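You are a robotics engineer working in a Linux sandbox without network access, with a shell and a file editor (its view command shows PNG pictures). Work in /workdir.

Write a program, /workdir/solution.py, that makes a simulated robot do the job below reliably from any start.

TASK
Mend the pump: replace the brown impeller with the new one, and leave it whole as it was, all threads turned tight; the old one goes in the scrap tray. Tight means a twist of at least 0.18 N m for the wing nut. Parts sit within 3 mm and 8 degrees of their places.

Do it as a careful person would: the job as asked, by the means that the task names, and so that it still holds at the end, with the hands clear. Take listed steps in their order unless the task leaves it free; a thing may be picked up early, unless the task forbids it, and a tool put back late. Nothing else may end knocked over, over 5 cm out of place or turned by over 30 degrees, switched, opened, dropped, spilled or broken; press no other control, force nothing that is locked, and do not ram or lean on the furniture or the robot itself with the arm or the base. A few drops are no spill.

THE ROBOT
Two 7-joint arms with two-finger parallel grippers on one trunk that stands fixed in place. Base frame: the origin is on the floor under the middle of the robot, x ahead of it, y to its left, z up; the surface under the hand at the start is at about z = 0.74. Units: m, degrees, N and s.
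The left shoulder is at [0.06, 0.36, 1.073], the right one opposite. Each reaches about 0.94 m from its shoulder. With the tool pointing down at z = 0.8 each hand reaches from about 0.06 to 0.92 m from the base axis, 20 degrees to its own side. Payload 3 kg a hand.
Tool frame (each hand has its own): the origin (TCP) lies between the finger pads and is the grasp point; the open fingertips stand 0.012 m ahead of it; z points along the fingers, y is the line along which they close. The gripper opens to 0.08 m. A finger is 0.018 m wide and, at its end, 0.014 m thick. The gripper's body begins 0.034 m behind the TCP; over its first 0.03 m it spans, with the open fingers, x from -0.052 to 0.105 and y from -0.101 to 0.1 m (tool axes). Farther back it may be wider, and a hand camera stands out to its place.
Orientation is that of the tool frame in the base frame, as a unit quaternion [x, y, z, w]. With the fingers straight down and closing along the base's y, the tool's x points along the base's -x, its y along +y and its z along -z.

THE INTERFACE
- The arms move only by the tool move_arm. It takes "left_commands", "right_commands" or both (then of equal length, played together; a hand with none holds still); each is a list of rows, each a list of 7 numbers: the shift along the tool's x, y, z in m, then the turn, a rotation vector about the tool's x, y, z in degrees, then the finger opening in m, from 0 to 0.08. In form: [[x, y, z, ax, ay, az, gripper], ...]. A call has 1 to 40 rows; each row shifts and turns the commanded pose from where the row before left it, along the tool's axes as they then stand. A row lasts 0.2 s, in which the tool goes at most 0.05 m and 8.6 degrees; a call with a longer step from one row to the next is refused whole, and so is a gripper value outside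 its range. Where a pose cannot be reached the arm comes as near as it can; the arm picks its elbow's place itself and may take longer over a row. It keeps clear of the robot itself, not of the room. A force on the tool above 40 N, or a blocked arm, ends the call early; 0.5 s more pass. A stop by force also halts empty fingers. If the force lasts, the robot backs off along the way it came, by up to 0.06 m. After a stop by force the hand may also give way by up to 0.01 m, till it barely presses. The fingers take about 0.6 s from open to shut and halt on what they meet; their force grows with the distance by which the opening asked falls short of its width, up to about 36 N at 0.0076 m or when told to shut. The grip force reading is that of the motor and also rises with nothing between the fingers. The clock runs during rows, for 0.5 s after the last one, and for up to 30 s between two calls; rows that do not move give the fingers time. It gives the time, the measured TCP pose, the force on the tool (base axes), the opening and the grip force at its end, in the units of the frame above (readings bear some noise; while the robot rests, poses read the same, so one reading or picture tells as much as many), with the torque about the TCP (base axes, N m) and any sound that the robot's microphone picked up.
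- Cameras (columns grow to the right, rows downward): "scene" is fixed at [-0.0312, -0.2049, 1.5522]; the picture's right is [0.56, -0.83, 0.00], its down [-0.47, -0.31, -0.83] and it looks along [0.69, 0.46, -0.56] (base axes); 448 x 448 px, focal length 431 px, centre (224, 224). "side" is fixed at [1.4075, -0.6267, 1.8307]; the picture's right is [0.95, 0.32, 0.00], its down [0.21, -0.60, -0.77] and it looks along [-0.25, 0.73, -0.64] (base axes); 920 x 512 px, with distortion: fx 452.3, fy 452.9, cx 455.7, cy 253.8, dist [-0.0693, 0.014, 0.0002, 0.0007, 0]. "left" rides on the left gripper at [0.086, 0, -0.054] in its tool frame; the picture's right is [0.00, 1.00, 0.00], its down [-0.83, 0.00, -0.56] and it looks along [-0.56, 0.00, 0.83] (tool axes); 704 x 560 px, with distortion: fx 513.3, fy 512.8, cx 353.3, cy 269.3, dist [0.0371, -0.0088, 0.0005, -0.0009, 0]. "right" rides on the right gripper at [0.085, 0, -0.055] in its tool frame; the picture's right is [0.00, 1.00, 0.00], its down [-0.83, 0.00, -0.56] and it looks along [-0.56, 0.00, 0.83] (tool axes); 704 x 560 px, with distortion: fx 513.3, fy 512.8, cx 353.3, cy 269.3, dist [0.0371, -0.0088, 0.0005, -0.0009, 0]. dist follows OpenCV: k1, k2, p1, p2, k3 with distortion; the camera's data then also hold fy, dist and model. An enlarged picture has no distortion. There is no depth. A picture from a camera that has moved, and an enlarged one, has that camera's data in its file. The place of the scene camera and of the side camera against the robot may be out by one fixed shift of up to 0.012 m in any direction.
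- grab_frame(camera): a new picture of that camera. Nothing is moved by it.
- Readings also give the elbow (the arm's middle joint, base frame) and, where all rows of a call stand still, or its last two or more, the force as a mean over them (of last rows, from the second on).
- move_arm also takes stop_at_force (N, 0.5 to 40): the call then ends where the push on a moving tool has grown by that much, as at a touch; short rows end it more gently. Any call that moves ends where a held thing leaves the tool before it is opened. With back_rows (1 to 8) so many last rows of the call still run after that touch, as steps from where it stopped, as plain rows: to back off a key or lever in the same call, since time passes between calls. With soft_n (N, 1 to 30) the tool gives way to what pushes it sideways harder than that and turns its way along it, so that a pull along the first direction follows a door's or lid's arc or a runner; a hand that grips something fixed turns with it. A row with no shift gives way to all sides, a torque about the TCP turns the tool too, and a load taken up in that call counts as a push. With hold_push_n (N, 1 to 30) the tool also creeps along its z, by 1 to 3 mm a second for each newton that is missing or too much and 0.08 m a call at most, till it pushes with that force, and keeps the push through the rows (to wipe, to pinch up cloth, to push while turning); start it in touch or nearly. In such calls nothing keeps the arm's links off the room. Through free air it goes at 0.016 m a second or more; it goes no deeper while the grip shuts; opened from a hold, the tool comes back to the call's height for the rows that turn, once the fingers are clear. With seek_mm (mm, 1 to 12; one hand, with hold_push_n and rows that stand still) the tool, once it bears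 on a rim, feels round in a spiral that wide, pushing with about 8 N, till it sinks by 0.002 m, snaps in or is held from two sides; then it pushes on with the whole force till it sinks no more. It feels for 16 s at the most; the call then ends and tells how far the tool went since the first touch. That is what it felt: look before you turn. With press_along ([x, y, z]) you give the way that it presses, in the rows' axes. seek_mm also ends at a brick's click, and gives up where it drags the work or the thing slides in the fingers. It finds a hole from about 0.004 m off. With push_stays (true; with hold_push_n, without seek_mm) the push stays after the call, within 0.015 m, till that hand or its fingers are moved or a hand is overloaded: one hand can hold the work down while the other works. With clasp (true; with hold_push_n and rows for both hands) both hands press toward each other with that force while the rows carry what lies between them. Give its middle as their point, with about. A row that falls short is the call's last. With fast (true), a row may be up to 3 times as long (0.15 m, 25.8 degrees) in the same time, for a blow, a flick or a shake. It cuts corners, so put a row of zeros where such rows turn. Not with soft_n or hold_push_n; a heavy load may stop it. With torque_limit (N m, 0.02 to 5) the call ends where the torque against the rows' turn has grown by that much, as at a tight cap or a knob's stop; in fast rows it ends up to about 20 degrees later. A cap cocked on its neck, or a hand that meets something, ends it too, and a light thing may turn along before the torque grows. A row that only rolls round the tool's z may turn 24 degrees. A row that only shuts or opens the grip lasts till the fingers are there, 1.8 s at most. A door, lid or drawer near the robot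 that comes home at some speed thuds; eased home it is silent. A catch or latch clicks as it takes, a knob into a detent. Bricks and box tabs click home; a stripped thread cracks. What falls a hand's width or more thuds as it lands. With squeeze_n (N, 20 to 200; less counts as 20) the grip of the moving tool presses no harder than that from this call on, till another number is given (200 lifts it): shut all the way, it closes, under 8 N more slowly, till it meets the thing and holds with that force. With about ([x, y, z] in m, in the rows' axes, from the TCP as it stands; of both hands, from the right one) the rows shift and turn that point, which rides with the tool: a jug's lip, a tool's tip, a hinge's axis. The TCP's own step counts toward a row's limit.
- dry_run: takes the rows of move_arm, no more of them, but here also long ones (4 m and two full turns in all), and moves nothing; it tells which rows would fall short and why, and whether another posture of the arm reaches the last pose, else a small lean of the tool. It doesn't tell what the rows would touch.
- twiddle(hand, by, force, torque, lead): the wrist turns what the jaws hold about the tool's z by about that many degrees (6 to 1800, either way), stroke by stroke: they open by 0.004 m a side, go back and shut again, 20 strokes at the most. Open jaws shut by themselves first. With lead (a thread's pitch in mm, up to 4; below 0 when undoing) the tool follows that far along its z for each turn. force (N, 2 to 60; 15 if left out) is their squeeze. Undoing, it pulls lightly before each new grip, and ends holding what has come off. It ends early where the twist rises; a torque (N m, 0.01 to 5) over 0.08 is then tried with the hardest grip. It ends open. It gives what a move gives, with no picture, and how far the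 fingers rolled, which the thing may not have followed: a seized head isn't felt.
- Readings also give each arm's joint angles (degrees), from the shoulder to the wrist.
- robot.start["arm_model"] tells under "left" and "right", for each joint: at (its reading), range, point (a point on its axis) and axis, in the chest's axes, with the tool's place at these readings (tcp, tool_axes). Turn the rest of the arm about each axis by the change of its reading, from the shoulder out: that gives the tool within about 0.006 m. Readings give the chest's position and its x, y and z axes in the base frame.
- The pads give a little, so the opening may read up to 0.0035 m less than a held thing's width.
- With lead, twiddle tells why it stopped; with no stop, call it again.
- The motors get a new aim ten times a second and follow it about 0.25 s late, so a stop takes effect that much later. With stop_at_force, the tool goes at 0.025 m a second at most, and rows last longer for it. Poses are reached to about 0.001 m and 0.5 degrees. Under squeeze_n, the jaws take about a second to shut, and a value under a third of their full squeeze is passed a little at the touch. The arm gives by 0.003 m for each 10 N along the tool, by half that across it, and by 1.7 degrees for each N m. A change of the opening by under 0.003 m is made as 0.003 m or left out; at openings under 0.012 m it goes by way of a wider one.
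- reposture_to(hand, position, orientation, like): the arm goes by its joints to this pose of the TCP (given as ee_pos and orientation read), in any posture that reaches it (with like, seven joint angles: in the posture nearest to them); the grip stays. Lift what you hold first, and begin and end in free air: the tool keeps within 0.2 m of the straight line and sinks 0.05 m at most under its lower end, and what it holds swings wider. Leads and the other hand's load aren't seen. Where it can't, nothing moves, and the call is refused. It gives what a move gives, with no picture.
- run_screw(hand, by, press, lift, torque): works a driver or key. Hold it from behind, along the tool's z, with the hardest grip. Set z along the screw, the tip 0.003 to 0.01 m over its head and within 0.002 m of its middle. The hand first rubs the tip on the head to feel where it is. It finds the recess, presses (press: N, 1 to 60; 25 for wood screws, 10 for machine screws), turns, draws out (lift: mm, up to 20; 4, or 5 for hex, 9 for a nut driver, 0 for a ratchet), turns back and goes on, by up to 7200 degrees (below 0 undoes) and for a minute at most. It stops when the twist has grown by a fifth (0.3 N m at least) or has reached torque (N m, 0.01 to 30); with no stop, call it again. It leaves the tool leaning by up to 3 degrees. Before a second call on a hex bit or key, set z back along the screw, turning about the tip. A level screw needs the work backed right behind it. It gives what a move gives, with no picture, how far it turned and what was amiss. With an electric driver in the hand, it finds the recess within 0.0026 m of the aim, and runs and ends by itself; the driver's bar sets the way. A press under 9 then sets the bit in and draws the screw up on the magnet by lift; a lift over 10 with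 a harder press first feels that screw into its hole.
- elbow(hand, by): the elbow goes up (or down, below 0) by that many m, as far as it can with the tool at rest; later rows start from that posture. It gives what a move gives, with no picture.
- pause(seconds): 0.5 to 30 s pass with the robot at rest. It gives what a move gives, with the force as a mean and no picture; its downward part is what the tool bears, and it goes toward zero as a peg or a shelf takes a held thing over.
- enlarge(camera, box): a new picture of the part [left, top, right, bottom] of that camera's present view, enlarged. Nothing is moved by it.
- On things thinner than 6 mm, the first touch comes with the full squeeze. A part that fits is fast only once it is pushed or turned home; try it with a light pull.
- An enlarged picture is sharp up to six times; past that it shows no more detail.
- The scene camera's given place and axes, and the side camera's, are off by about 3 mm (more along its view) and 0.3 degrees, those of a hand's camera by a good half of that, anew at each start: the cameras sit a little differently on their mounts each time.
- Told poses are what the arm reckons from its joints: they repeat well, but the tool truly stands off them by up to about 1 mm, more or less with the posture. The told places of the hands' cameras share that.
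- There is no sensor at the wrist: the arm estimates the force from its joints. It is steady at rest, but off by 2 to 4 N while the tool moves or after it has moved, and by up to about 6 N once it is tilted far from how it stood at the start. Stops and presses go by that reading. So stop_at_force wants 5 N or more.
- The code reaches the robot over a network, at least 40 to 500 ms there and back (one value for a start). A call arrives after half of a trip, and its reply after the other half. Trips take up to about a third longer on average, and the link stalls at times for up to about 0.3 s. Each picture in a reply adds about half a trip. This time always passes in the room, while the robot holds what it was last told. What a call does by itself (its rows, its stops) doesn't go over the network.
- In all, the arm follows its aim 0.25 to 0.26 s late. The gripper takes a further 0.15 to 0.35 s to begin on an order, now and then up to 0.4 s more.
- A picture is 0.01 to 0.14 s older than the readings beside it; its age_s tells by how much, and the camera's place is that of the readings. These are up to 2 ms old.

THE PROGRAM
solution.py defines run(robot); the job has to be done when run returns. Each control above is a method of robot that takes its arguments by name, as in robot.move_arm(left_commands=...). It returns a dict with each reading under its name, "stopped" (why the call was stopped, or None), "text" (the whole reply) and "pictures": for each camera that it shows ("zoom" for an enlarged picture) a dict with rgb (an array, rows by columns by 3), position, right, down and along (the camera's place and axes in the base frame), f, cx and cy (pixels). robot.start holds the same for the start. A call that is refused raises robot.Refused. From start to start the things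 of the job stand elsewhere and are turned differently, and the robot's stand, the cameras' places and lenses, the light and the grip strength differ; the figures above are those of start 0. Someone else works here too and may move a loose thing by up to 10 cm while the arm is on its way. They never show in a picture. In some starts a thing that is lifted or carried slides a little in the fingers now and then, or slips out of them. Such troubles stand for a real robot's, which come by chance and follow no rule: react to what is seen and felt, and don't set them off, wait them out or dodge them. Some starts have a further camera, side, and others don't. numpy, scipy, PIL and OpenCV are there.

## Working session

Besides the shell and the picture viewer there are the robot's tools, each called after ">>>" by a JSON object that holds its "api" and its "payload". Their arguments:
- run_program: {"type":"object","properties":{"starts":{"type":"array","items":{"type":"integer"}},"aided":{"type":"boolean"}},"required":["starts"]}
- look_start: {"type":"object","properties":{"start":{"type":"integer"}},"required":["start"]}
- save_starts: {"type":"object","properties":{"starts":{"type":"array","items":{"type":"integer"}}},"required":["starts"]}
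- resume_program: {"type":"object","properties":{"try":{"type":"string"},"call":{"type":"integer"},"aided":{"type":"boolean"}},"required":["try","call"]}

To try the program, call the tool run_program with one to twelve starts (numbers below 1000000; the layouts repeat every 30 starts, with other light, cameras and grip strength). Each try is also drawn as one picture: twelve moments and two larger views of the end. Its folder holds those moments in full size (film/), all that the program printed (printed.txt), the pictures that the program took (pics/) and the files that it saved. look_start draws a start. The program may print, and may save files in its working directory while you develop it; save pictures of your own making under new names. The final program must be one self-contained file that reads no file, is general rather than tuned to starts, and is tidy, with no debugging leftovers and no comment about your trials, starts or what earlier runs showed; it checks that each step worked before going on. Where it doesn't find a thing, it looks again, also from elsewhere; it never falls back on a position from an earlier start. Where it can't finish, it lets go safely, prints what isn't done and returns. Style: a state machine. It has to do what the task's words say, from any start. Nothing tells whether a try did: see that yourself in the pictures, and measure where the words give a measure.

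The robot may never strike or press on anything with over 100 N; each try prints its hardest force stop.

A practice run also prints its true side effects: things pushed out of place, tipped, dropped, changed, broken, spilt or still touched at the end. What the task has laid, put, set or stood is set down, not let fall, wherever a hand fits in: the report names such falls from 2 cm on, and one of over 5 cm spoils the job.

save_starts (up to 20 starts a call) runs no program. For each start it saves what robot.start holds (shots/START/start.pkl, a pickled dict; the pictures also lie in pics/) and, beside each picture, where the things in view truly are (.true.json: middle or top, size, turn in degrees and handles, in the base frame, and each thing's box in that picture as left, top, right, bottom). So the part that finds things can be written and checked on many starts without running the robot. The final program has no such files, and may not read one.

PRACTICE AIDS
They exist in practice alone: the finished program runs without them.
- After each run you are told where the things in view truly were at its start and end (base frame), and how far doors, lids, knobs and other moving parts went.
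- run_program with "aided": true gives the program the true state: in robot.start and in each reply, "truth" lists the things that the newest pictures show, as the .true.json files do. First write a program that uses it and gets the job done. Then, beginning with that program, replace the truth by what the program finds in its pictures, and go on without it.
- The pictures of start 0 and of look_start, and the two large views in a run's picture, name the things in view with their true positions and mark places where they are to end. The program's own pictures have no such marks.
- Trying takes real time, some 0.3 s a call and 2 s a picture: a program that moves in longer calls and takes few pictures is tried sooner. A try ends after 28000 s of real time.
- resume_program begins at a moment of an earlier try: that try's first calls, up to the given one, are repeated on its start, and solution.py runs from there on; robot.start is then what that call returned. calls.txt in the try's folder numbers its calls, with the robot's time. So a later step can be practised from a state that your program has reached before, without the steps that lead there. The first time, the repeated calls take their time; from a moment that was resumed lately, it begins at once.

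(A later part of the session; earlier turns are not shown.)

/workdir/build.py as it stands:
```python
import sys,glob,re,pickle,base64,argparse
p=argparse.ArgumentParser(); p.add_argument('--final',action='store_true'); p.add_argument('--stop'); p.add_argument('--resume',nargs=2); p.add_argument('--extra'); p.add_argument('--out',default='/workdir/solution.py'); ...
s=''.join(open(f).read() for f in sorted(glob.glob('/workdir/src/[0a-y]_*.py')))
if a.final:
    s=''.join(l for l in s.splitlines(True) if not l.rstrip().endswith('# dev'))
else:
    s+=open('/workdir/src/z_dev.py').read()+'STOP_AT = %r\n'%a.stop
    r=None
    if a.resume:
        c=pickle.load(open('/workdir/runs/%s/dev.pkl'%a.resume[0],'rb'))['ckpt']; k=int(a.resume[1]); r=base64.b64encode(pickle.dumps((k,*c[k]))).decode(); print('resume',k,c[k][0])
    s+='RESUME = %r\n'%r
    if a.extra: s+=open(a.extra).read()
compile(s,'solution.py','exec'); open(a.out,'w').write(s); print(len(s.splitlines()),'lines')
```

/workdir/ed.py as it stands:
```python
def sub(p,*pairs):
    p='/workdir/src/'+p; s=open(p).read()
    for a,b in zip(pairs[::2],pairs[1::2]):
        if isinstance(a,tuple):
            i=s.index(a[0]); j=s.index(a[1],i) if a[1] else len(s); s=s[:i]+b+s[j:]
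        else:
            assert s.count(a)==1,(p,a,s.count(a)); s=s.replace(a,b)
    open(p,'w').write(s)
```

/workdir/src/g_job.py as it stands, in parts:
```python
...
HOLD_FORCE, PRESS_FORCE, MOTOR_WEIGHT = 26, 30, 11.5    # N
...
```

```bash
cd /workdir && cat src/g_job.py
```

```text
# ---------------------------------------------------------------- the steps of the job

SLOT = 0.011           # an opening that drops over the nut's wings
SLOT_PLAY = 22         # degrees that the fingers turn before they take the wings along
SLOT_HEIGHT = 0.028    # the hand's height above the nut's foot for that
OVER_WINGS = 0.038     # the height at which the fingertips pass over the wings
ASTRIDE_STUD = 0.014   # the opening of the hand that holds the motor down
HOLD_LEAN, PULL_LEAN = 40, 30
HOLD_FORCE, PRESS_FORCE, MOTOR_WEIGHT = 26, 30, 11.5    # N
TIGHT = 0.18           # N m


class Fitter(Worker):
    """Takes the pump's parts off and puts them on."""

    # -- the pump as a whole

    def spare_at_studs(self, arm, frame=None):
        frame = self.bench.motor.pose if frame is None else frame
        return min(arm.spare_reach(frame @ pose(stud + (0, 0, NUT_SEAT + 0.025))) for stud in STUDS)

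    def two_handed_poses(self, frame, lift=0.0):
        """The ways to have one hand on the impeller and one astride a stud, leaning away from each other.

        Each consists of the arms' spare reach, its awkwardness and the two poses.
        """
        arm, helper = self.arms
        hub, apart = carry(frame, (0, 0, IMPELLER_SEAT + lift + 0.029)), bearing(helper.shoulder - arm.shoulder)
        for stud, veer, skew in product(STUDS, range(-45, 46, 15), (0, -20, 20)):
            foot = carry(frame, stud + (0, 0, HOUSING_SEAT + 0.015))
            outward = bearing(foot - hub) + veer
            hold = upright(*foot, outward + 180) @ pitched(-HOLD_LEAN)
            grasp = upright(*hub, outward + skew) @ pitched(-PULL_LEAN)
            if helper.reaches(hold) and arm.reaches(grasp):
                spare = min(arm.spare_reach(raised(grasp, 0.03)), helper.spare_reach(hold))
                yield spare, abs(wrap(outward - apart)) + 0.7 * abs(veer) + abs(skew), grasp, hold

    def spare_at_pump(self, frame):
        """The least spare reach that the work on the pump leaves the arms, with the pump in this pose."""
        for_two = max((spare for spare, *_ in self.two_handed_poses(frame)), default=0.0)
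        return min(for_two, self.spare_at_studs(self.arm, frame))

    def free_places(self, length, ways, *but):
        """The poses, `length` away along the bearings `ways`, in which the pump has room on the board."""
        bench = self.bench
        obstacles, board = bench.obstacles(bench.motor, *bench.seated(), *but), bench.board_outline(-0.06)
        goals = [pose(turn('z', way) @ (length, 0, 0)) @ bench.motor.pose for way in ways]
        return [goal for goal in goals if board[cell_of(goal[:3, 3])]
                and not (abs(carry(inverse(goal), obstacles)[:, :2]) < (0.085, 0.07)).all(1).any()]

    def work_place(self):
        """The nearest pose of the pump in which the hands reach all that they have to."""
        ways = bearing(-self.bench.motor.middle) + np.arange(-80, 81, 20)
        for length in np.arange(0.01, 0.2, 0.01):
            options = [(self.spare_at_pump(goal), goal) for goal in self.free_places(length, ways)]
            spare, goal = max(options, key=lambda option: option[0], default=(0.0, None))
            if spare > 0.028 - 0.002 * self.setbacks:
                return goal
        raise Trouble('there is no place for the pump within reach of both hands')

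    def carry_pump(self, goal):
        """Carries the closed pump by the housing's neck, just clear of the board."""
        arm, bench = self.arm, self.bench
        self.grasp(arm, bench.housing, [raised(goal, HOUSING_SEAT)])
        start, held = bench.motor.pose, inverse(arm.pose) @ bench.motor.pose
        arm.rise(0.010, 0.002).rest(2).swing(start[:3, 3], wrap(heading(goal) - heading(start)), 2)
        if arm.line(pose((*gap(goal, start)[:2], 0)) @ arm.aim, 0.004).rest(2).run():
            arm.rise(-0.010, 0.002).rest(2).run()
        placed = arm.pose @ held
        bench.put_motor(upright(*placed[:2, 3], BOARD_Z, heading(placed)))
        arm.jaws(bench.housing.opening).rest(1).line(raised(arm.aim, 0.07), 0.02).rest().run()
        self.sight_pump(self.look(arm))

    def carry_away_from(self, part):
        """Moves the closed pump off a small part that lies too near it, if there is room."""
        ways = bearing(self.bench.motor.middle - part.middle) + np.array([0, 35, -35, 70, -70])
        for goal in self.free_places(0.05, ways, part):
            if self.spare_at_studs(self.arm, goal) > 0.015:
                return self.carry_pump(goal)

    def side_yaw(self, part, roll=0):
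        """A yaw of the hand over the part's seat from which the camera sees the whole pump."""
        seat = self.bench.seat(part)[:3, 3]
        middle = self.arm.middle_yaw(seat) + roll
        if part not in self.bench.nuts:
            return middle
        return middle + wrap(bearing(seat - self.bench.motor.pose[:3, 3]) + 90 - middle, 180)

    def sight_seated(self, part):
        """Measures a part on the pump, after a setback from another side. Returns its height over its seat."""
        arm, bench = self.arm, self.bench
        part.place = 'pump'
        arm.opening = SLOT if part.shape is NUT else part.opening
        yaw = self.side_yaw(part, (0, 55, -55)[self.setbacks % 3])
        self.travel(arm, upright(*bench.seat(part)[:3, 3], yaw) @ pose((0, 0, part.grip_height + 0.06)))
        view = self.look(arm)
        self.sight_pump(view)
        seat = bench.seat(part)
        if part.is_small:
            view = arm.look(carry(raised(seat, 0.003), part.shape.middle), 1.4 * part.shape.radius)
        if part.shape is NUT:
            poses = [frame for lift in (0, 3, 6) for frame in part.turned(raised(seat, lift * MM), 20)]
            sigma = spread(0.12, 4, 1.5, 15)
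        else:
            poses, sigma = [raised(seat, lift * MM) for lift in (0, 4, 8, 12)], spread(0.3, 4, 2, 3)
        others = bench.others(part, *[] if part.is_small else [bench.old, bench.new])
        guess = best_fit(view, part.shape, poses, sigma, (((3, 2), 4), ((2, 1, 0.6), 1)), others)
        shown('seated ' + part.name, view, guess); note('  on seat', where(inverse(seat) @ guess.pose))  # dev
        if guess.score < (0.7 if part.shape is NUT else 0.55):
            part.place = 'lost'
            raise Trouble(f'the {part.name} is not seen on the pump')
        part.pose = upright(*seat[:2, 3], guess.pose[2, 3], heading(guess.pose))
        return self.lift_of(part)

    def lift_of(self, part):
        return part.pose[2, 3] - self.bench.seat(part)[2, 3]

    def find_again(self, part):
        """Looks for a lost part: a small one on its seat if it was last there, else all about."""
        bench = self.bench
        if part.is_small and np.linalg.norm(gap(part.pose, bench.seat(part))[:2]) < 0.012:
            with suppress(Trouble):
                self.sight_seated(part)
                return
        self.search(part)

    # -- bringing parts to the pump

    def bring(self, part, goals=()):
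        """Gets the part into the working hand, straight and fit for one of the goals."""
        arm = self.arm
        for attempt in range(8):
            if part.place == 'lost':
                self.search(part)
            movers = [mover for mover in self.arms if self.grasp_for(mover, part) is not None]
            if self.grasp_for(arm, part, goals=goals) is not None:
                self.pick(arm, part, goals)
                if self.sight_load(arm) and lean(part.grip) < 3.5:
                    return
                self.put_aside(arm)
            elif movers:
                self.pick(movers[0], part)
                self.put_aside(movers[0], arm)
            else:
                self.tidy_up(part, here=attempt > 0 or self.setbacks % 3 != 2)
        raise Trouble(f'no good grip on the {part.name}')

    def sight_stud(self, view, nut):
        """Corrects the pump's place by a close picture of one stud."""
        bench = self.bench
        foot = raised(bench.seat(nut), -NUT_SEAT)
        stud = Guess(STUD, foot, spread(0.3, 0.1, 0.02, 0.02))
        fit([stud], [view], (1, 0.6, 0.4), bench.others(bench.motor))
        shown('stud', view, stud)  # dev
        if stud.score > 0.5:
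            bench.put_motor(pose(gap(stud.pose, foot)[:3]) @ bench.motor.pose)

    def slip_over(self, part, yaw, depth):
        """Lets the held part down its studs or shaft by `depth`, turned by `yaw` from its seat.

        Returns how far it fell short of that.
        """
        arm, bench = self.arm, self.bench

        def entry():
            seat = bench.seat(part)
            return upright(*seat[:2, 3], bench.motor.pose[2, 3] + STUD_TOP, heading(seat) + yaw)

        def sunk():
            return entry()[2, 3] - (arm.pose @ part.grip)[2, 3]

        for _ in range(4):
            self.travel(arm, levelled(raised(entry() @ inverse(part.grip), 0.05)))
            self.sight_pump(self.look(arm))
            arm.go(raised(entry() @ inverse(part.grip), 0.012))
            if part.shape is NUT:
                view = arm.look(carry(entry(), (0, 0, 0.008)), 0.022)
                seen = self.sight_load(arm, view)
                self.sight_stud(view, part)
            else:
                view = self.look(arm)
                seen = self.sight_load(arm, None if part.is_small else view)
                self.sight_pump(view)
            if not seen or lean(part.grip) > 4:
                raise Trouble(f'the {part.name} has shifted in the fingers')
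            above = raised(entry() @ inverse(part.grip), 1.5 * MM)
            arm.line(above, 0.006).rest(2).run()
            arm.settle(above)
            arm.lower(5 * MM, 0.0015)
            note('probe', part.name, 'sunk', round(sunk() * 1000, 1), arm.force)  # dev
            if sunk() < 2 * MM:
                arm.feel_in()
                note('seek', part.name, 'sunk', round(sunk() * 1000, 1), arm.force, (gap(arm.pose, above)[:2] * 1000).round(1), arm.reading['stopped'])  # dev
            if sunk() >= 2 * MM:
                arm.lower(max(depth - sunk(), 0) + 1.2 * MM, 0.002)
                note('down', part.name, 'short', round((depth - sunk()) * 1000, 1), arm.force)  # dev
                part.pose = raised(entry(), -sunk())
                return depth - sunk()
        raise Trouble(f'the {part.name} does not find its place')

    def leave_on_pump(self, part):
        arm = self.arm
        arm.load, part.place = None, 'pump'
        arm.jaws(part.opening).rest(1).line(raised(arm.aim, 0.05), 0.02).run()

    # -- impellers

    def pulling_poses(self, impeller):
        """The best poses of the hands for pulling the impeller and for holding the motor down."""
        obstacles, options = self.bench.obstacles(self.bench.motor, impeller), []
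        for spare, awkward, grasp, hold in self.two_handed_poses(self.bench.motor.pose, self.lift_of(impeller)):
            room = min(clearance(hold, ASTRIDE_STUD, obstacles), clearance(grasp, 0.03, obstacles))
            if spare > 0.012 and room > 0.005:
                options.append((min(spare, 0.05) + min(room, 0.02) - 0.0004 * awkward, grasp, hold))
        if not options:
            raise Trouble('the hands cannot both get at the motor')
        return max(options, key=lambda option: option[0])[1:]

    def pull_off(self, impeller):
        """Pulls the impeller off its shaft while the other hand holds the motor down."""
        arm, helper = self.arms
        self.sight_seated(impeller)
        grasp, hold = self.pulling_poses(impeller)
        self.travel(arm, grasp @ pose((0, 0, 0.05)))
        self.shut_on(arm, impeller, grasp)
        helper.opening = ASTRIDE_STUD
        helper.travel(hold @ pose((0, 0, 0.09)), BOARD_Z + 0.15)
        helper.go(hold @ pose((0, 0, 0.02)))
        if helper.lower(0.025, 0.0012) > 0.011 or not helper.bear_down(HOLD_FORCE):
            raise Trouble('the second hand cannot hold the motor down')
        start, idle = arm.pose, arm.force[2]
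        free = arm.line(raised(start, 0.03), 0.0015).rest().run()
        note('pulled', (gap(arm.pose, start)[:3] * 1000).round(1), arm.force, idle, arm.width)  # dev
        helper.line(raised(helper.aim, 0.02), 0.004).rest(2).run()
        helper.aim = helper.pose
        helper.rise(0.08).run()
        if not free or idle - arm.force[2] > 0.75 * MOTOR_WEIGHT or not impeller.fits_jaws(arm.width):
            arm.line(raised(start, 0.008), 0.003).rest(1).run(stop_at_force=2 * MOTOR_WEIGHT)
            raise Trouble(f'the {impeller.name} did not come off')
        self.take(arm, impeller)
        arm.line(raised(arm.aim, 0.02)).run()

    def press_home(self, impeller):
        """Presses on the hub with the shut fingertips, till the impeller sinks no more."""
        arm = self.arm
        hub = carry(impeller.pose, (0, 0, 25 * MM + TIPS))
        above = upright(*hub, heading(arm.aim)) @ pose((0, 0, 0.004))
        arm.opening = 0.0
        arm.go(above)
        arm.settle(above)
        arm.lower(self.lift_of(impeller) + 0.024, 0.001, PRESS_FORCE + 2 * self.setbacks)
        note('pressed', round((arm.pose[2, 3] - hub[2]) * 1000, 1), round(self.lift_of(impeller) * 1000, 1), arm.force)  # dev
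        arm.line(raised(above, 0.01), 0.008).run()

    def tray_pose(self, arm):
        """Where this arm can stand the brown impeller in the tray, or None."""
        old, tray = self.bench.old, self.bench.tray
        obstacles = self.bench.obstacles(old, tray)
        inward = np.r_[unit(arm.shoulder[:2] - tray.pose[:2, 3]), 0]
        for offset in (0, 0.01, 0.02):
            point = carry(tray.pose, (0, 0, TRAY_FLOOR)) + offset * inward
            frame = self.drop_pose(arm, old, point, obstacles, 0.008)
            if frame is not None:
                return frame
        return None

    def lay_in_tray(self, arm):
        """Sets the held impeller into the tray, or where the other arm can take it on."""
        old, tray = self.bench.old, self.bench.tray
        if arm.spare_reach(pose(tray.middle)) > -0.03:
            self.sight(self.look_down_on(arm, tray.middle, 0.18), tray)
        self.sight_load(arm)
        frame = self.tray_pose(arm)
        if frame is None:
            return self.put_aside(arm, self.other(arm))
        self.travel(arm, raised(frame @ inverse(old.grip), 0.05))
        share = colour_share(self.look(arm), Guess(TRAY, tray.pose, None), tray.colour, self.bench.others(tray))
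        note('tray share', round(share, 2))  # dev
        if share > 0.5:
            self.set_down(arm, frame)

    def scrap(self):
        """Sees to it that the brown impeller lies in the tray."""
        old, tray = self.bench.old, self.bench.tray
        for _ in range(10):
            holder = next((arm for arm in self.arms if arm.load is old), None)
            if holder:
                self.lay_in_tray(holder)
            elif old.place == 'lost':
                self.search(old)
            elif old.place == 'tray':
                view = self.look_down_on(self.nearer_arm(tray.middle), tray.middle, 0.16)
< truncated lines 295-348 >
...make."""
        arm = self.arm
        stroke = self.straddle(nut, way, nut.grip_height)
        arm.jaws(0).rest(1).run()
        if not nut.fits_jaws(arm.width):
            raise Trouble(f'the fingers missed the wings of {nut.name}')
        return stroke

    def spin(self, nut, way):
        """Gives the easy-running nut about half a turn, with the fingers a little open."""
        stroke = self.straddle(nut, way, SLOT_HEIGHT)
        self.turned_by(nut, stroke)
        if not self.arm.roll(stroke + way * SLOT_PLAY).run(torque_limit=0.45):
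            note('spin stopped')  # dev
            self.arm.roll(-way * SLOT_PLAY).rise(OVER_WINGS - SLOT_HEIGHT)
            self.sight_seated(nut)

    def unscrew(self, nut):
        """Runs the nut off its thread and lifts it from the stud."""
        arm = self.arm
        if self.sight_seated(nut) < THREAD_PITCH:
            self.grip_wings(nut, 1)
            self.turned_by(nut, 30)
            arm.swing(nut.pose[:3, 3], 30, pace=5).rest(1).jaws(SLOT).rest(1).run()
        for _ in range(24):
            at_the_end = self.lift_of(nut) > THREAD_LENGTH - 0.35 * MM
            self.spin(nut, 1)
            if at_the_end:
                self.grip_wings(nut, 0)
                nut.grip = inverse(arm.pose) @ nut.pose
                if self.comes_off(nut):
                    return
                arm.jaws(SLOT).rest(1).run()
        raise Trouble(f'{nut.name} does not come off')

    def comes_off(self, nut):
        """Lifts the gripped nut off its thread if a light pull shows it free."""
        arm = self.arm
        start, rest = arm.aim, arm.pose
        for height in (0.003, 0.007):
            arm.line(raised(start, height), 0.002).rest(2).run()
            note('nut pull', round((arm.pose[2, 3] - rest[2, 3]) * 1000, 1), arm.force)  # dev
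            if arm.pose[2, 3] - rest[2, 3] < height - 1.4 * MM or not nut.fits_jaws(arm.width):
                arm.line(start, 0.002).rest(1).run(stop_at_force=GUARD_FORCE)
                return False
        self.take(arm, nut)
        return True

    def start_nut(self, nut):
        """Sets the nut on its stud and gives it its first turn."""
        arm = self.arm
        self.bring(nut)
        yaw = self.side_yaw(nut, 55) + heading(nut.grip) - heading(self.bench.seat(nut))
        if self.slip_over(nut, yaw, STUD_TOP - NUT_SEAT - THREAD_LENGTH) > 2 * MM:
            raise Trouble(f'{nut.name} does not go down to its thread')
        arm.load, nut.place = None, 'pump'
        stroke = -140 - arm.roll_of(arm.aim)
        self.turned_by(nut, stroke)
        arm.swing(carry(arm.aim, nut.grip[:3, 3] * (1, 0, 1)), stroke).rest(1).run(torque_limit=0.35)
        note('nut started', round(stroke), round(((arm.pose @ nut.grip)[2, 3] - self.bench.seat(nut)[2, 3]) * 1000, 1), arm.force, arm.torque)  # dev
        arm.jaws(SLOT).rest(1).run()

    def screw_down(self, nut):
        """Presses and turns the nut till it is seen to run on its thread, then spins it to near its seat."""
        arm = self.arm
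        for _ in range(7):
            if self.sight_seated(nut) < THREAD_LENGTH - 0.7 * MM:
                break
            stroke = self.grip_wings(nut, -1)
            self.turned_by(nut, stroke)
            arm.rise(-1.2 * MM).roll(stroke, 15).rest(1).run(torque_limit=0.35)
            arm.jaws(SLOT).rest(1).run()
        else:
            raise Trouble(f'{nut.name} does not take its thread')
        for _ in range(16):
            if self.lift_of(nut) < 1.4 * THREAD_PITCH:
                return
            self.spin(nut, -1)
        raise Trouble(f'{nut.name} does not run down its thread')

    def measure_twist(self):
        """Turns the gripped nut a little on and lets go. Returns by how much that eases the wrist's torque."""
        arm, readings = self.arm, []
        for degrees, opening in ((-3, 0), (-1.5, 0), (0, SLOT), (0, SLOT)):
            arm.roll(degrees).jaws(opening).rest().run()
            readings.append(arm.torque)
        note('twist', readings)  # dev
        return np.mean(readings[:2]) - np.mean(readings[2:])

    def tighten(self, nut):
        """Turns the nut till its twist twice measures well over tight, or is enough to turn the whole pump."""
        arm, motor, twists = self.arm, self.bench.motor, [0.0]
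        for _ in range(16):
            yaw = heading(motor.pose)
            stroke = self.grip_wings(nut, -1)
            if wrap(heading(motor.pose) - yaw) < -3:
                note('pump turned', round(wrap(heading(motor.pose) - yaw), 1))  # dev
                arm.jaws(SLOT).rest(1).run()
                print(f'The twist on {nut.name} turns the whole pump.')
                return
            before = arm.roll_of(arm.pose)
            arm.roll(stroke if twists[-1] < 0.8 * TIGHT else -2, pace=6).rest(1).run(torque_limit=0.2)
            twists.append(self.measure_twist())
            self.turned_by(nut, arm.roll_of(arm.pose) - before)
            note('stroke', round(arm.roll_of(arm.pose) - before), 'twist %.2f' % twists[-1], 'yaw %.1f' % heading(inverse(motor.pose) @ nut.pose))  # dev
            if min(twists[-2:]) > 1.5 * TIGHT:
                print(f'The twist on {nut.name} is {min(twists[-2:]):.2f} N m.')
                return
        raise Trouble(f'{nut.name} does not get tight')


# ---------------------------------------------------------------- the state machine

AIMS = {
    'survey': 'find the pump, the new impeller and the scrap tray',
    'calibrate': 'measure the pump',
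    'draw_pump_near': 'bring the pump within reach',
    'take_off_nuts': 'take off the wing nuts',
    'take_off_housing': 'take off the housing',
    'pull_old_impeller': 'pull off the brown impeller',
    'scrap_old_impeller': 'lay the brown impeller in the scrap tray',
    'fit_new_impeller': 'set the new impeller on the shaft',
    'press_new_impeller': 'press the new impeller home',
    'fit_housing': 'put the housing back',
    'put_on_nuts': 'put the wing nuts back and turn them tight',
    'put_pump_back': 'put the pump back in its place',
    'inspect': 'check the finished pump',
}
MOST_SETBACKS, MOST_STATES = 5, 90


class Repair(Fitter):
    """Each state is a method that checks its own work and returns the name of the next state."""

    def __init__(self, robot):
        super().__init__(robot)
        self.errors = (Trouble, robot.Refused, ValueError, cv2.error)
        self.tight = set(self.bench.nuts)
        self.task = 'survey'

    def work(self, state='survey'):
        for _ in range(MOST_STATES):
            if state == 'done' or self.setbacks > MOST_SETBACKS:
                break
            entered(self, state)  # dev
            self.task = state if state in AIMS else self.task
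            try:
                finished, state = state, getattr(self, state)()
                self.setbacks = self.setbacks if finished == 'recover' else 0
            except self.errors as trouble:
                print(f'{state}: {trouble}')
                self.setbacks, state = self.setbacks + 1, 'recover'
        self.stand_clear()
        if state == 'done':
            print('The pump is mended.')
        else:
            tasks = list(AIMS)
            print('Not done: ' + '; '.join(AIMS[task] for task in tasks[tasks.index(self.task):]) + '.')

    def back_off(self, arm):
        """Opens an empty hand and lifts the hand clear of the work."""
        arm.queue, arm.aim = [], arm.pose
        if arm.aim[2, 3] < self.safe_height(arm):
            if not arm.load:
                arm.jaws(min(max(arm.opening, arm.width + 0.008), 0.08)).rest(2)
            arm.line(raised(arm.aim, self.safe_height(arm) - arm.aim[2, 3]), 0.015).rest(2).run()
            arm.aim = arm.pose

    def stand_clear(self):
        """Sets down what the hands still hold and parks them."""
        for arm in self.arms:
            with suppress(*self.errors):
                self.back_off(arm)
                if arm.load:
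                    self.put_aside(arm)
            with suppress(*self.errors):
                if arm.load:
                    arm.touch_down(raised(arm.aim, TABLE_Z - arm.aim[2, 3]), 0)
                    self.let_go(arm, arm.load.opening, arm.pose @ arm.load.grip)
        for arm in self.arms:
            with suppress(*self.errors):
                self.park(arm)

    # -- states

    def recover(self):
        """Empties and lifts the hands and looks for what was lost, before the task is tried again."""
        for arm in reversed(self.arms):
            self.back_off(arm)
        for arm in self.arms:
            if arm.load:
                self.put_aside(arm)
        for part in self.bench.parts:
            if part.place == 'lost' and part.pose is not None:
                with suppress(Trouble):
                    self.find_again(part)
        return self.task

    def survey(self):
        bench, best = self.bench, {}
        wanted = (bench.motor, bench.tray, bench.new)
        for count, (_, view) in enumerate(self.search_views(None)):
            for part in wanted:
                guess = self.spot(view, part)
                if guess and guess.support > best.get(part, 0):
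                    best[part] = guess.support
                    self.found(part, guess.pose)
            if count >= 1 and len(best) == len(wanted):
                self.arm = max(self.arms, key=self.spare_at_studs)
                return 'calibrate'
        raise Trouble('not found: ' + ', '.join(part.name for part in wanted if part not in best))

    def calibrate(self):
        self.calibrate_camera(self.arm, self.bench.motor, PUMP)
        self.home = self.bench.motor.pose
        return 'draw_pump_near'

    def draw_pump_near(self):
        motor = self.bench.motor
        if self.spare_at_pump(motor.pose) < 0.02:
            self.carry_pump(self.work_place())
            if self.spare_at_pump(motor.pose) < 0.015:
                raise Trouble('the pump is still too far away')
        return 'take_off_nuts'

    def take_off_nuts(self):
        if self.tight and self.spare_at_pump(self.bench.motor.pose) < 0.014:
            return 'draw_pump_near'
        for nut in self.bench.nuts:
            if nut.place == 'pump' or nut in self.tight:
                self.unscrew(nut)
                self.tight.discard(nut)
                self.arm.rise(0.012, 0.004).run()
                self.put_aside(self.arm)
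                return 'take_off_nuts'
        return 'take_off_housing'

    def take_off_housing(self):
        arm, bench, housing = self.arm, self.bench, self.bench.housing
        for nut in bench.nuts:
            if nut.place == 'bench' and nut.pose[2, 3] > BOARD_Z + 0.03:
                self.bring(nut)
                self.put_aside(arm)
        if housing.place == 'pump':
            self.grasp(arm, housing)
            start, idle = arm.pose, arm.force[2]
            self.take(arm, housing)
            free = arm.rise(0.036, 0.004).rest(2).run(stop_at_force=GUARD_FORCE)
            if not free or idle - arm.force[2] > 0.75 * MOTOR_WEIGHT:
                arm.line(start, 0.004).rest(1).run()
                self.leave_on_pump(housing)
                raise Trouble('the housing sticks')
            self.put_aside(arm)
        elif housing.place == 'lost' or bench.from_pump(housing) < 0.16:
            self.bring(housing)
            self.put_aside(arm)
        impeller = Guess(IMPELLER, bench.old.pose, spread(3, 2, 1, 8))
        fit([impeller], [self.look_down_on(arm, bench.old.middle, 0.12)], (3, 2, 1, 0.6))
        note('impeller in view %.2f' % impeller.score)  # dev
        if impeller.score < 0.5:
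            self.search(housing)
            self.sight_pump(self.look_down_on(arm, bench.motor.middle, 0.16))
            raise Trouble('the brown impeller has not come into view')
        return 'pull_old_impeller'

    def pull_old_impeller(self):
        if self.bench.old.place == 'pump':
            self.pull_off(self.bench.old)
        return 'scrap_old_impeller'

    def scrap_old_impeller(self):
        if self.bench.old.place == 'pump':
            return 'pull_old_impeller'
        self.scrap()
        return 'fit_new_impeller'

    def fit_new_impeller(self):
        arm, new = self.arm, self.bench.new
        if new.place != 'pump':
            seats = {yaw: self.bench.seat(new) @ upright(0, 0, 0, yaw) for yaw in (0, 90, 180, 270)}
            self.bring(new, list(seats.values()))
            yaw = min(seats, key=lambda yaw: abs(arm.roll_of(seats[yaw] @ inverse(new.grip)) + arm.middle_roll))
            if self.slip_over(new, yaw, 0.009) > 0.005:
                raise Trouble('the new impeller does not go onto the shaft')
            self.leave_on_pump(new)
        return 'press_new_impeller'

    def press_new_impeller(self):
        new = self.bench.new
        if new.place != 'pump':
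            return 'fit_new_impeller'
        self.sight_seated(new)
        self.press_home(new)
        if self.sight_seated(new) > 1.5 * MM:
            raise Trouble('the new impeller is not home')
        return 'fit_housing'

    def fit_housing(self):
        housing = self.bench.housing
        if housing.place != 'pump':
            self.bring(housing, [self.bench.seat(housing)])
            if self.slip_over(housing, 0, STUD_TOP - HOUSING_SEAT) > 2.5 * MM:
                raise Trouble('the housing does not go down the studs')
            self.leave_on_pump(housing)
        if self.sight_seated(housing) > 2 * MM:
            housing.place = 'bench'
            raise Trouble('the housing does not sit on its seal')
        return 'put_on_nuts'

    def put_on_nuts(self):
        loose = [nut for nut in self.bench.nuts if nut not in self.tight]
        if not loose:
            return 'put_pump_back'
        awkward = [nut for nut in loose if nut.place == 'bench' and self.grasp_for(self.arm, nut) is None]
        nut = min(loose, key=lambda nut: (nut.place == 'lost', nut in awkward))
        if nut in awkward and self.tight and self.setbacks % 2:
            self.carry_away_from(nut)
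        if nut.place != 'pump':
            self.start_nut(nut)
        self.screw_down(nut)
        self.tighten(nut)
        if self.sight_seated(nut) > THREAD_PITCH:
            raise Trouble(f'{nut.name} is not down on the housing')
        self.tight.add(nut)
        return 'put_on_nuts'

    def put_pump_back(self):
        def astray(shift, degrees):
            away = gap(self.bench.motor.pose, self.home)
            return np.linalg.norm(away[:2]) > shift or abs(away[5]) > np.radians(degrees)

        if astray(0.0025, 4):
            self.carry_pump(self.home)
            if astray(0.008, 7):
                raise Trouble('the pump is not back in its place')
        return 'inspect'

    def inspect(self):
        self.scrap()
        self.sight_pump(self.look_down_on(self.arm, self.bench.motor.middle, 0.16))
        return 'done'


def run(robot):
    Repair(robot).work()
```

```bash
cd /workdir && cat src/d_arm.py
```

```text
# ---------------------------------------------------------------- the arms
# Poses of a hand have z up the fingers, y along their closing and the camera on the side of -x:
# a hand that points straight down has an upright pose.

TOOL_AXES = pose(rotation=np.diag([-1.0, 1.0, -1.0]))
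WRIST_BACK, WRIST_ASIDE, WRIST_RADIUS, ARM_SPAN = 0.2071, 0.088, 0.085, 0.7194
WRIST_APART, FINGERS_APART = 0.27, 0.18    # from the parked arm
ROLL_RANGE = 148       # degrees that the wrist may roll to either side of its middle
ROW_SHIFT, ROW_TURN, ROW_ROLL = 0.045, 8.0, 23.0
GUARD_FORCE = 12
PLAIN_POSTURE = [0, 0, 0, 120, 0, 60, 0]


class Trouble(Exception):
    """A step didn't work; the state that raised it may be tried again."""


class Arm:
    """Queues rows for one arm and keeps track of the pose that it was last told."""

    def __init__(self, robot, side):
        self.robot, self.side, self.reading = robot, side, robot.start
        model = robot.start['arm_model'][side]
        self.shoulder = np.add(robot.start['chest position'], model['point'][0])
        self.middle_roll = float(np.mean(model['range'][6]) * np.sign(self.pose[:3, 2] @ model['axis'][6]))
        self.lens = robot.start['pictures'][side]
        self.mount = inverse(self.pose) @ camera_pose(self.lens)
        self.correction, self.calibrated, self.tint = np.eye(4), False, np.array([-0.26, -0.27])
        self.aim, self.opening, self.queue = self.pose, min(self.width, 0.08), []
        self.load, self.least_width = None, 0.0

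    @property
    def pose(self):
        rotation = Rotation.from_quat(self.reading[self.side + '_orientation']).as_matrix()
        return pose(self.reading[self.side + '_ee_pos'], rotation) @ TOOL_AXES

    @property
    def width(self):
        return self.reading[self.side + '_width']

    @property
    def force(self):
        return np.array(self.reading[self.side + '_contact_force'])

    @property
    def torque(self):
        return self.reading[self.side + '_wrist_torque'][2]

    @property
    def twist(self):
        """How far the upper arm is turned about itself, in degrees."""
        return abs(self.reading[self.side + '_joint angles'][2])

    @property
    def parking(self):
        return upright(0.36, 1.3 * self.shoulder[1], self.shoulder[2] + 0.007)

    def middle_yaw(self, position):
        """The hand's yaw at this place with the wrist in the middle of its range."""
        return bearing(np.subtract(position[:2], self.shoulder[:2])) + self.middle_roll

    def roll_of(self, hand):
        return wrap(heading(hand) - self.middle_yaw(hand[:3, 3]))

    def wrist(self, hand):
        """Where the forearm ends."""
        shoulder = carry(inverse(hand), self.shoulder)
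        return carry(hand, np.r_[unit(shoulder[:2]) * WRIST_ASIDE, WRIST_BACK])

    def spare_reach(self, hand):
        """How much farther the arm could stretch, and go towards the other arm's parking place."""
        wrist, other = self.wrist(hand), self.parking[:2, 3] * (1, -1)
        return float(min(ARM_SPAN - np.linalg.norm(wrist - self.shoulder),
                         np.linalg.norm(wrist[:2] - other) - WRIST_APART,
                         np.linalg.norm(hand[:2, 3] - other) - FINGERS_APART))

    def reaches(self, hand, spare=0.012):
        return self.spare_reach(hand) >= spare and abs(self.roll_of(hand)) <= ROLL_RANGE

    def within_reach(self, hand):
        """The pose, drawn towards the shoulder as far as it has to be."""
        inward = np.r_[unit(self.shoulder[:2] - hand[:2, 3]), 0] * 0.005
        while self.spare_reach(hand) < 0.015:
            hand = pose(inward) @ hand
        return hand

    def row(self, hand):
        step = gap(TOOL_AXES @ inverse(self.aim) @ hand @ TOOL_AXES, np.eye(4))
        self.queue.append([*np.round(step[:3], 7).tolist(), *np.round(np.degrees(step[3:]), 5).tolist(),
                           float(self.opening)])
        self.aim = hand

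    def line(self, goal, pace=ROW_SHIFT):
        start, step = self.aim, gap(goal, self.aim)
        rows = max(np.linalg.norm(step[:3]) / pace, np.degrees(np.linalg.norm(step[3:])) / ROW_TURN)
        count = int(np.ceil(rows - 1e-4))
        for index in range(count):
            self.row(nudged(start, step * (index + 1) / count))
        return self

    def roll(self, degrees, pace=ROW_ROLL):
        count = max(1, int(np.ceil(abs(degrees) / pace)))
        for _ in range(count):
            self.row(self.aim @ upright(0, 0, 0, degrees / count))
        return self

    def swing(self, pivot, degrees, pace=ROW_TURN):
        """Turns about the vertical through `pivot`."""
        count = max(1, int(np.ceil(abs(degrees) / pace)))
        for _ in range(count):
            self.row(pose(pivot) @ upright(0, 0, 0, degrees / count) @ pose(-pivot) @ self.aim)
        return self

    def move(self, goal, pace=ROW_SHIFT):
        """A straight line on which the wrist turns the way that its range allows."""
        yaw, goal_yaw = (self.middle_yaw(hand[:3, 3]) + self.roll_of(hand) for hand in (self.aim, goal))
        on_the_way = min(90.0, ROW_TURN * distance(goal, self.aim) / pace)
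        extra = goal_yaw - yaw - np.clip(goal_yaw - yaw, -on_the_way, on_the_way)
        if abs(extra) > ROW_TURN:
            self.line(nudged(self.aim, gap(goal @ upright(0, 0, 0, -extra), self.aim) / 2), pace).roll(extra)
        return self.line(goal, pace)

    def rise(self, height, pace=ROW_SHIFT):
        return self.line(self.aim @ pose((0, 0, height)), pace)

    def jaws(self, opening):
        self.opening = opening
        return self.rest(1)

    def rest(self, count=3):
        for _ in range(count):
            self.row(self.aim)
        return self

    def run(self, **limits):
        """Plays the queued rows. True if nothing stopped them."""
        rows, self.queue = self.queue, []
        for first in range(0, len(rows), 40):
            self.reading = self.robot.move_arm(**{self.side + '_commands': rows[first:first + 40]}, **limits)
            if self.reading['stopped']:
                note('stop', self.side, self.reading['stopped'][:110], self.force, where(self.pose))  # dev
                self.aim = self.pose
                if self.load:
                    self.rest(2)
                    rows, self.queue = self.queue, []
                    self.reading = self.robot.move_arm(**{self.side + '_commands': rows})
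                self.check_load()
                return False
        self.check_load()
        return True

    def check_load(self):
        if self.load and self.width < self.least_width:
            part, self.load = self.load, None
            part.place, part.pose = 'lost', self.pose @ part.grip
            raise Trouble(f'the {part.name} slipped out of the fingers')

    def can_go(self, goal):
        """Asks, without moving, whether the arm gets to the goal from where it stands."""
        start = self.aim
        rows, self.queue, self.aim = self.move(goal).queue[:40], [], start
        text = self.robot.dry_run(**{self.side + '_commands': rows})['text']
        note('dry', where(goal), text[:200])  # dev
        return 'would fall short: row' not in text

    def route(self, goal, height):
        """Queues the way to the goal; a long way leads over the level `height`."""
        if height and np.linalg.norm((goal - self.aim)[:2, 3]) > 0.012:
            if self.aim[2, 3] < height:
                self.line(raised(self.aim, height - self.aim[2, 3])).rest(1)
            self.move(raised(goal, max(0.0, height - goal[2, 3]))).rest(1)
        return self.move(goal)

    def go(self, goal, height=None):
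        """Goes through free air to the goal and makes sure that it got there."""
        for _ in range(3):
            if not self.route(goal, height).rest().run() and 'left the tool' not in self.reading['stopped']:
                raise Trouble(f'the {self.side} arm was stopped on its way')
            miss = gap(goal, self.pose)
            if np.linalg.norm(miss[:3]) < 0.002 and np.linalg.norm(miss[3:]) < np.radians(2):
                return
            note('short', self.side, miss.round(4), where(goal), self.reading[self.side + '_joint angles'], [l for l in self.reading['text'].split('\n') if 'short' in l])  # dev
            self.aim = self.pose
        raise Trouble(f'the {self.side} arm cannot get to its place')

    def lift_elbow(self):
        before = self.reading[self.side + '_joint angles'], self.pose  # dev
        with suppress(self.robot.Refused):
            self.reading = self.robot.elbow(hand=self.side, by=0.3)
        note('elbow', self.side, before[0], self.reading[self.side + '_joint angles'], (gap(self.pose, before[1])[:3] * 1000).round(1))  # dev

    def unwind(self):
        """Takes a plain posture at the place where the shoulder can turn with the hand at rest."""
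        place = upright(*self.shoulder + (0.52, 0, 0))
        self.go(place, self.aim[2, 3])
        self.lift_elbow()
        orientation = Rotation.from_matrix((place @ TOOL_AXES)[:3, :3]).as_quat()
        with suppress(self.robot.Refused):
            self.reading = self.robot.reposture_to(hand=self.side, position=place[:3, 3].tolist(),
                                                   orientation=orientation.tolist(), like=PLAIN_POSTURE)
        note('unwind', self.side, self.reading[self.side + '_joint angles'], where(self.pose))  # dev

    def travel(self, goal, height):
        """Goes to the goal by way of the level `height`. An elbow that has wandered is brought back first."""
        if self.twist > 35 and np.linalg.norm((goal - self.aim)[:2, 3]) > 0.012:
            if self.aim[2, 3] < height:
                self.go(raised(self.aim, height - self.aim[2, 3]))
            self.lift_elbow()
            if self.twist > 80:
                self.unwind()
        self.go(goal, height)

    def settle(self, goal):
        """Takes out what the joints' friction leaves of the way to the goal."""
        for _ in range(3):
            miss = gap(goal, self.pose)
            if np.linalg.norm(miss[:2]) < 0.3 * MM and abs(miss[2]) < 0.5 * MM and abs(miss[3:]).max() < 0.008:
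                break
            miss[3:] *= abs(miss[3:]) > 0.006
            self.line(nudged(self.aim, miss)).rest(2).run()
        note('settle', (gap(goal, self.pose)[:3] * 1000).round(1), np.degrees(gap(goal, self.pose)[3:]).round(1))  # dev

    def lower(self, depth, pace=0.005, guard=GUARD_FORCE):
        """Goes gently down the fingers' line. Returns how far it fell short of the depth."""
        start = self.pose
        self.rise(-depth, pace).rest(2).run(stop_at_force=guard)
        return depth + (inverse(start) @ self.pose)[2, 3]

    def touch_down(self, goal, beyond, pace=0.005):
        """Goes gently to a little under the goal, or till it touches. Returns its height over the goal."""
        self.line(raised(goal, -beyond), pace).rest(2).run(stop_at_force=GUARD_FORCE)
        return self.pose[2, 3] - goal[2, 3]

    def feel_in(self):
        """Feels round on what the held part bears on, till the part sinks."""
        self.rest().run(hold_push_n=8, seek_mm=4)
        self.aim = self.pose

    def bear_down(self, force):
        """Presses straight down and keeps the push till this hand is moved again."""
        down = -(self.aim @ TOOL_AXES)[2, :3]
        return self.rest(12).run(hold_push_n=force, press_along=down.tolist(), push_stays=True)

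    def look(self, at=None, radius=0.0):
        """A picture of the hand's camera, enlarged round the point `at` if there is one."""
        if at is None:
            picture = self.robot.grab_frame(camera=self.side)['pictures'][self.side]
            tint = board_tint(picture['rgb'])
            self.tint = self.tint if tint is None else tint
        else:
            camera = Camera(self.lens, self.pose @ self.mount, self.correction)
            share = np.clip(radius * camera.focal[0] / camera.local(at)[2] * 2 / camera.size[1], 1 / 6, 1)
            half = camera.size * share / 2
            middle = np.clip(camera.project(at), half, camera.size - half)
            corners = np.round(np.r_[middle - half, middle + half]).astype(int).tolist()
            picture = self.robot.enlarge(camera=self.side, box=corners)['pictures']['zoom']
        hand = camera_pose(picture) @ inverse(self.mount)
        margin = (0.8 if self.calibrated else 3) * MM
        fingers = [(FINGER, hand @ upright(0, 0, 0, side) @ pose((0, self.width / 2, 0)) @ TOOL_AXES, margin)
                   for side in (0, 180)]
        return View(picture, self.correction, hand, fingers, self.tint)
```

```bash
cd /workdir && ls runs | tail -8; ls runs/049* ; for d in runs/044* runs/046* runs/049*; do grep -H "pressed" $d/*/log.txt 2>/dev/null | cut -c1-200; done; grep -H "pressed" runs/0[34]*/*/log.txt 2>/dev/null | cut -c1-200 | tail -50
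```

```text
047_start26
048_start26
049_start50
049_start51
049_start54
049_start55
049_start56
049_start58
runs/049_start50:
calls.txt
dev.pkl
film
film.png
log.txt
pics
printed.txt
solution.py

runs/049_start51:
calls.txt
dev.pkl
film
film.png
log.txt
pics
printed.txt
solution.py

runs/049_start54:
calls.txt
dev.pkl
film
film.png
log.txt
pics
printed.txt
solution.py

runs/049_start55:
calls.txt
dev.pkl
film
film.png
log.txt
pics
printed.txt
solution.py

runs/049_start56:
calls.txt
dev.pkl
film
film.png
log.txt
pics
printed.txt
solution.py

runs/049_start58:
calls.txt
dev.pkl
film
film.png
log.txt
pics
printed.txt
solution.py
```

```bash
cd /workdir && grep -H "pressed" runs/0[34]*/log.txt 2>/dev/null | cut -c1-200 | tail -60; echo; grep -n -A40 "fit_new_impeller" runs/049_start56/log.txt | cut -c1-220 | head -120
```

```text
runs/039_start1/log.txt:  595 #334 pressed -10.4 10.7 [-2.2 -0.9  1.5]
runs/039_start3/log.txt:  685 #326 pressed -7.6 8.2 [ 1.6 -1.9  3.9]
runs/039_start6/log.txt:  594 #327 pressed -9.2 9.8 [-0.1  2.2  4.2]
runs/039_start7/log.txt:  610 #355 pressed -8.5 8.5 [-3.9  1.7  2.8]
runs/039_start8/log.txt:  642 #385 pressed -9.0 9.0 [1.4 0.1 3. ]
runs/039_start9/log.txt:  700 #348 pressed -8.4 8.7 [2.1 0.1 1.2]
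runs/041_start10/log.txt:  606 #331 pressed -8.4 8.9 [-1.   2.6  3.3]
runs/041_start11/log.txt:  669 #344 pressed -8.1 8.0 [-1.  -0.2  3.4]
runs/041_start12/log.txt:  628 #345 pressed -8.7 8.5 [-1.5 -0.1  3.4]
runs/041_start13/log.txt:  623 #353 pressed -8.3 9.0 [0.5 1.3 3.5]
runs/042_start14/log.txt:  737 #335 pressed -11.5 10.7 [-0.5  0.8  4. ]
runs/042_start17/log.txt:  703 #379 pressed -9.7 9.6 [-0.6 -1.6  4.3]
runs/042_start18/log.txt:  645 #329 pressed -8.7 9.2 [ 1.8 -1.   2.1]
runs/042_start19/log.txt:  639 #342 pressed -9.6 9.8 [-0.9  1.2  2. ]
runs/043_start16/log.txt:  595 #354 pressed -8.0 8.0 [ 0.7 -0.2  1.4]
runs/043_start35/log.txt:  686 #358 pressed -7.8 8.0 [-2.9  1.7  4.4]
runs/043_start43/log.txt:  652 #360 pressed -8.2 8.2 [0.1 1.5 4.5]
runs/043_start45/log.txt:  642 #338 pressed -8.8 8.5 [-1.7 -1.6  2.9]
runs/048_start26/log.txt:  662 #343 pressed -9.3 9.0 [-1.1  0.6  4.6]
runs/049_start50/log.txt:  614 #349 pressed -9.2 8.5 [-0.7  0.3  3.2]
runs/049_start51/log.txt:  680 #360 pressed -8.7 8.8 [-1.2  0.8  2.3]
runs/049_start54/log.txt:  586 #339 pressed -8.5 8.7 [-2.1 -1.2  3.2]
runs/049_start55/log.txt:  654 #349 pressed -8.8 8.8 [-0.1  0.2  3.3]
runs/049_start56/log.txt:  617 #331 pressed -3.1 8.3 [0.3 1.  2.7]
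runs/049_start56/log.txt:  634 #343 pressed 0.3 5.1 [1.6 1.4 2.4]
runs/049_start56/log.txt:  647 #352 pressed -0.8 5.0 [-0.5  0.6  3.8]
runs/049_start56/log.txt:  660 #361 pressed -4.2 4.3 [1.2 1.4 2.5]
runs/049_start58/log.txt:  674 #333 pressed -8.3 8.2 [-0.5  0.9  4. ]

166:  551 #295 ===== fit_new_impeller
167-  558 #297 elbow left [27.1, -56.2, -39.5, 153.7, -32.6, 77.5, 10.4] [-5.5, -44.0, -12.9, 155.8, -9.5, 67.7, -11.2] [-0.1  0.2 -0.8]
168-  563 #299 refit new impeller (716.0 -15.6 750.7) y63.8 t0.1 s0.90 o0.98 n155 v74
169-  564 #301 refit new impeller (715.9 -15.8 750.0) y63.7 t0.3 s0.87 o0.99 n304 v75
170-  564 #301 refit new impeller (715.9 -15.5 750.4) y63.6 t0.1 s0.94 o0.99 n164 v75
171-  570 #305 settle [-0.2  0.8  0.2] [ 0.2  0.1 -0.1]
172-  573 #307 grasp new impeller 0.015 [1.7 1.3 1.2]
173-  575 #309 load new impeller (-1.4 0.1 -26.5) y165.0 t0.5 s0.93 o0.00 n108 v76
174-  575 #309   grip moved [-0.45  0.1   0.42] [0.1 0.2 0. ]
175-  578 #311 pump (680.6 118.0 750.2) y-56.2 t0.0 s0.83 o0.00 n391 v77
176-  580 #314 load new impeller (-1.4 0.1 -26.4) y165.0 t0.3 s0.85 o0.00 n99 v79
177-  580 #314   grip moved [-0.08  0.04  0.06] [ 0.1 -0.2  0. ]
178-  580 #314 pump (680.6 117.9 750.2) y-56.2 t0.1 s0.87 o0.00 n367 v79
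179-  586 #318 settle [ 0.5  0.1 -0.2] [-0.2  0.2 -0.2]
180-  588 #319 probe new impeller sunk 1.7 [2.1 1.4 2.2]
181-  599 #320 stop left stopped in row 3 (left hand): it sank and bears again, or is held from two sides; the commanded pose is now th [4.2 0.8 0.1] (680.5 116.9 838.7) y-41.8 t0.5
182-  600 #321 seek new impeller sunk 6.9 [ 4.9  1.  -0.5] [-0.9 -0.1] None
183-  602 #322 down new impeller short 2.0 [0.9 2.5 5.8]
184-  604 #323 ===== press_new_impeller
185-  606 #325 pump (678.8 117.5 750.0) y-55.0 t0.0 s0.87 o0.00 n338 v80
186-  606 #326 seated new impeller (678.8 117.9 812.1) y-56.4 t1.6 s0.92 o0.00 n158 v81
187-  606 #326   on seat (-0.3 0.3 8.3) y-1.4 t1.6
188-  612 #330 settle [ 0.3  0.6 -0.1] [ 0.1 -0.2  0.1]
189-  617 #331 stop left stopped in row 23 (left hand): the force on the tool changed by as much as was asked; the commanded pose now l [0.3 1.  2.7] (679.5 116.1 846.4) y-66.3 t0.2
190-  617 #331 pressed -3.1 8.3 [0.3 1.  2.7]
191-  620 #334 pump (679.0 117.2 750.1) y-55.1 t0.0 s0.86 o0.00 n347 v82
192-  620 #335 seated new impeller (678.7 117.5 809.0) y-56.2 t4.1 s0.94 o0.00 n161 v83
193-  620 #335   on seat (-0.4 0.0 5.2) y-1.2 t4.1
194-  620 #335 PRINT press_new_impeller: the new impeller is not home
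195-  620 #335 ===== recover
196-  620 #335 ===== press_new_impeller
197-  623 #337 pump (679.0 117.6 749.9) y-55.0 t0.0 s0.84 o0.00 n380 v84
198-  623 #338 seated new impeller (678.7 117.6 808.8) y-56.3 t4.3 s0.91 o0.00 n167 v85
199-  623 #338   on seat (-0.2 -0.2 5.1) y-1.3 t4.3
200-  629 #342 settle [ 0.3 -0.4  0. ] [ 0.3 -0.3  0.3]
201-  634 #343 stop left stopped in row 21 (left hand): the force on the tool changed by as much as was asked; the commanded pose now l [1.6 1.4 2.4] (679.7 117.9 846.5) y-11.5 t0.6
202-  634 #343 pressed 0.3 5.1 [1.6 1.4 2.4]
203-  636 #346 pump (679.2 117.6 750.0) y-55.0 t0.1 s0.83 o0.00 n376 v86
204-  636 #347 seated new impeller (678.8 117.6 808.7) y-56.1 t4.1 s0.90 o0.00 n166 v87
205-  636 #347   on seat (-0.2 -0.2 4.9) y-1.0 t4.1
206-  636 #347 PRINT press_new_impeller: the new impeller is not home
```

```bash
cd /workdir && python3 - <<'E'
from ed import sub
sub('g_job.py', "HOLD_FORCE, PRESS_FORCE, MOTOR_WEIGHT = 26, 30, 11.5    # N", "HOLD_FORCE, PRESS_FORCE, MOTOR_WEIGHT = 26, 32, 11.5    # N",
    "0.001, PRESS_FORCE + 2 * self.setbacks)", "0.001, min(PRESS_FORCE + 4 * self.setbacks, 40))")
E
python3 build.py --final --out tmp/final.py; python3 tmp/lint.py; python3 build.py --final; md5sum solution.py tmp/final.py; wc -l solution.py; grep -n "PRESS_FORCE" solution.py; grep -n -i "# dev\|note(\|shown(\|truth\|open(\|pickle" solution.py; cp solution.py tmp/final_050.py
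```

```text
2294 lines
undefined set()
dev words []
2294 lines
7b3ac8ac1396ad6dcb6c51289353b37a  solution.py
7b3ac8ac1396ad6dcb6c51289353b37a  tmp/final.py
2294 solution.py
1630:HOLD_FORCE, PRESS_FORCE, MOTOR_WEIGHT = 26, 32, 11.5    # N
1866:        arm.lower(self.lift_of(impeller) + 0.024, 0.001, min(PRESS_FORCE + 4 * self.setbacks, 40))
```

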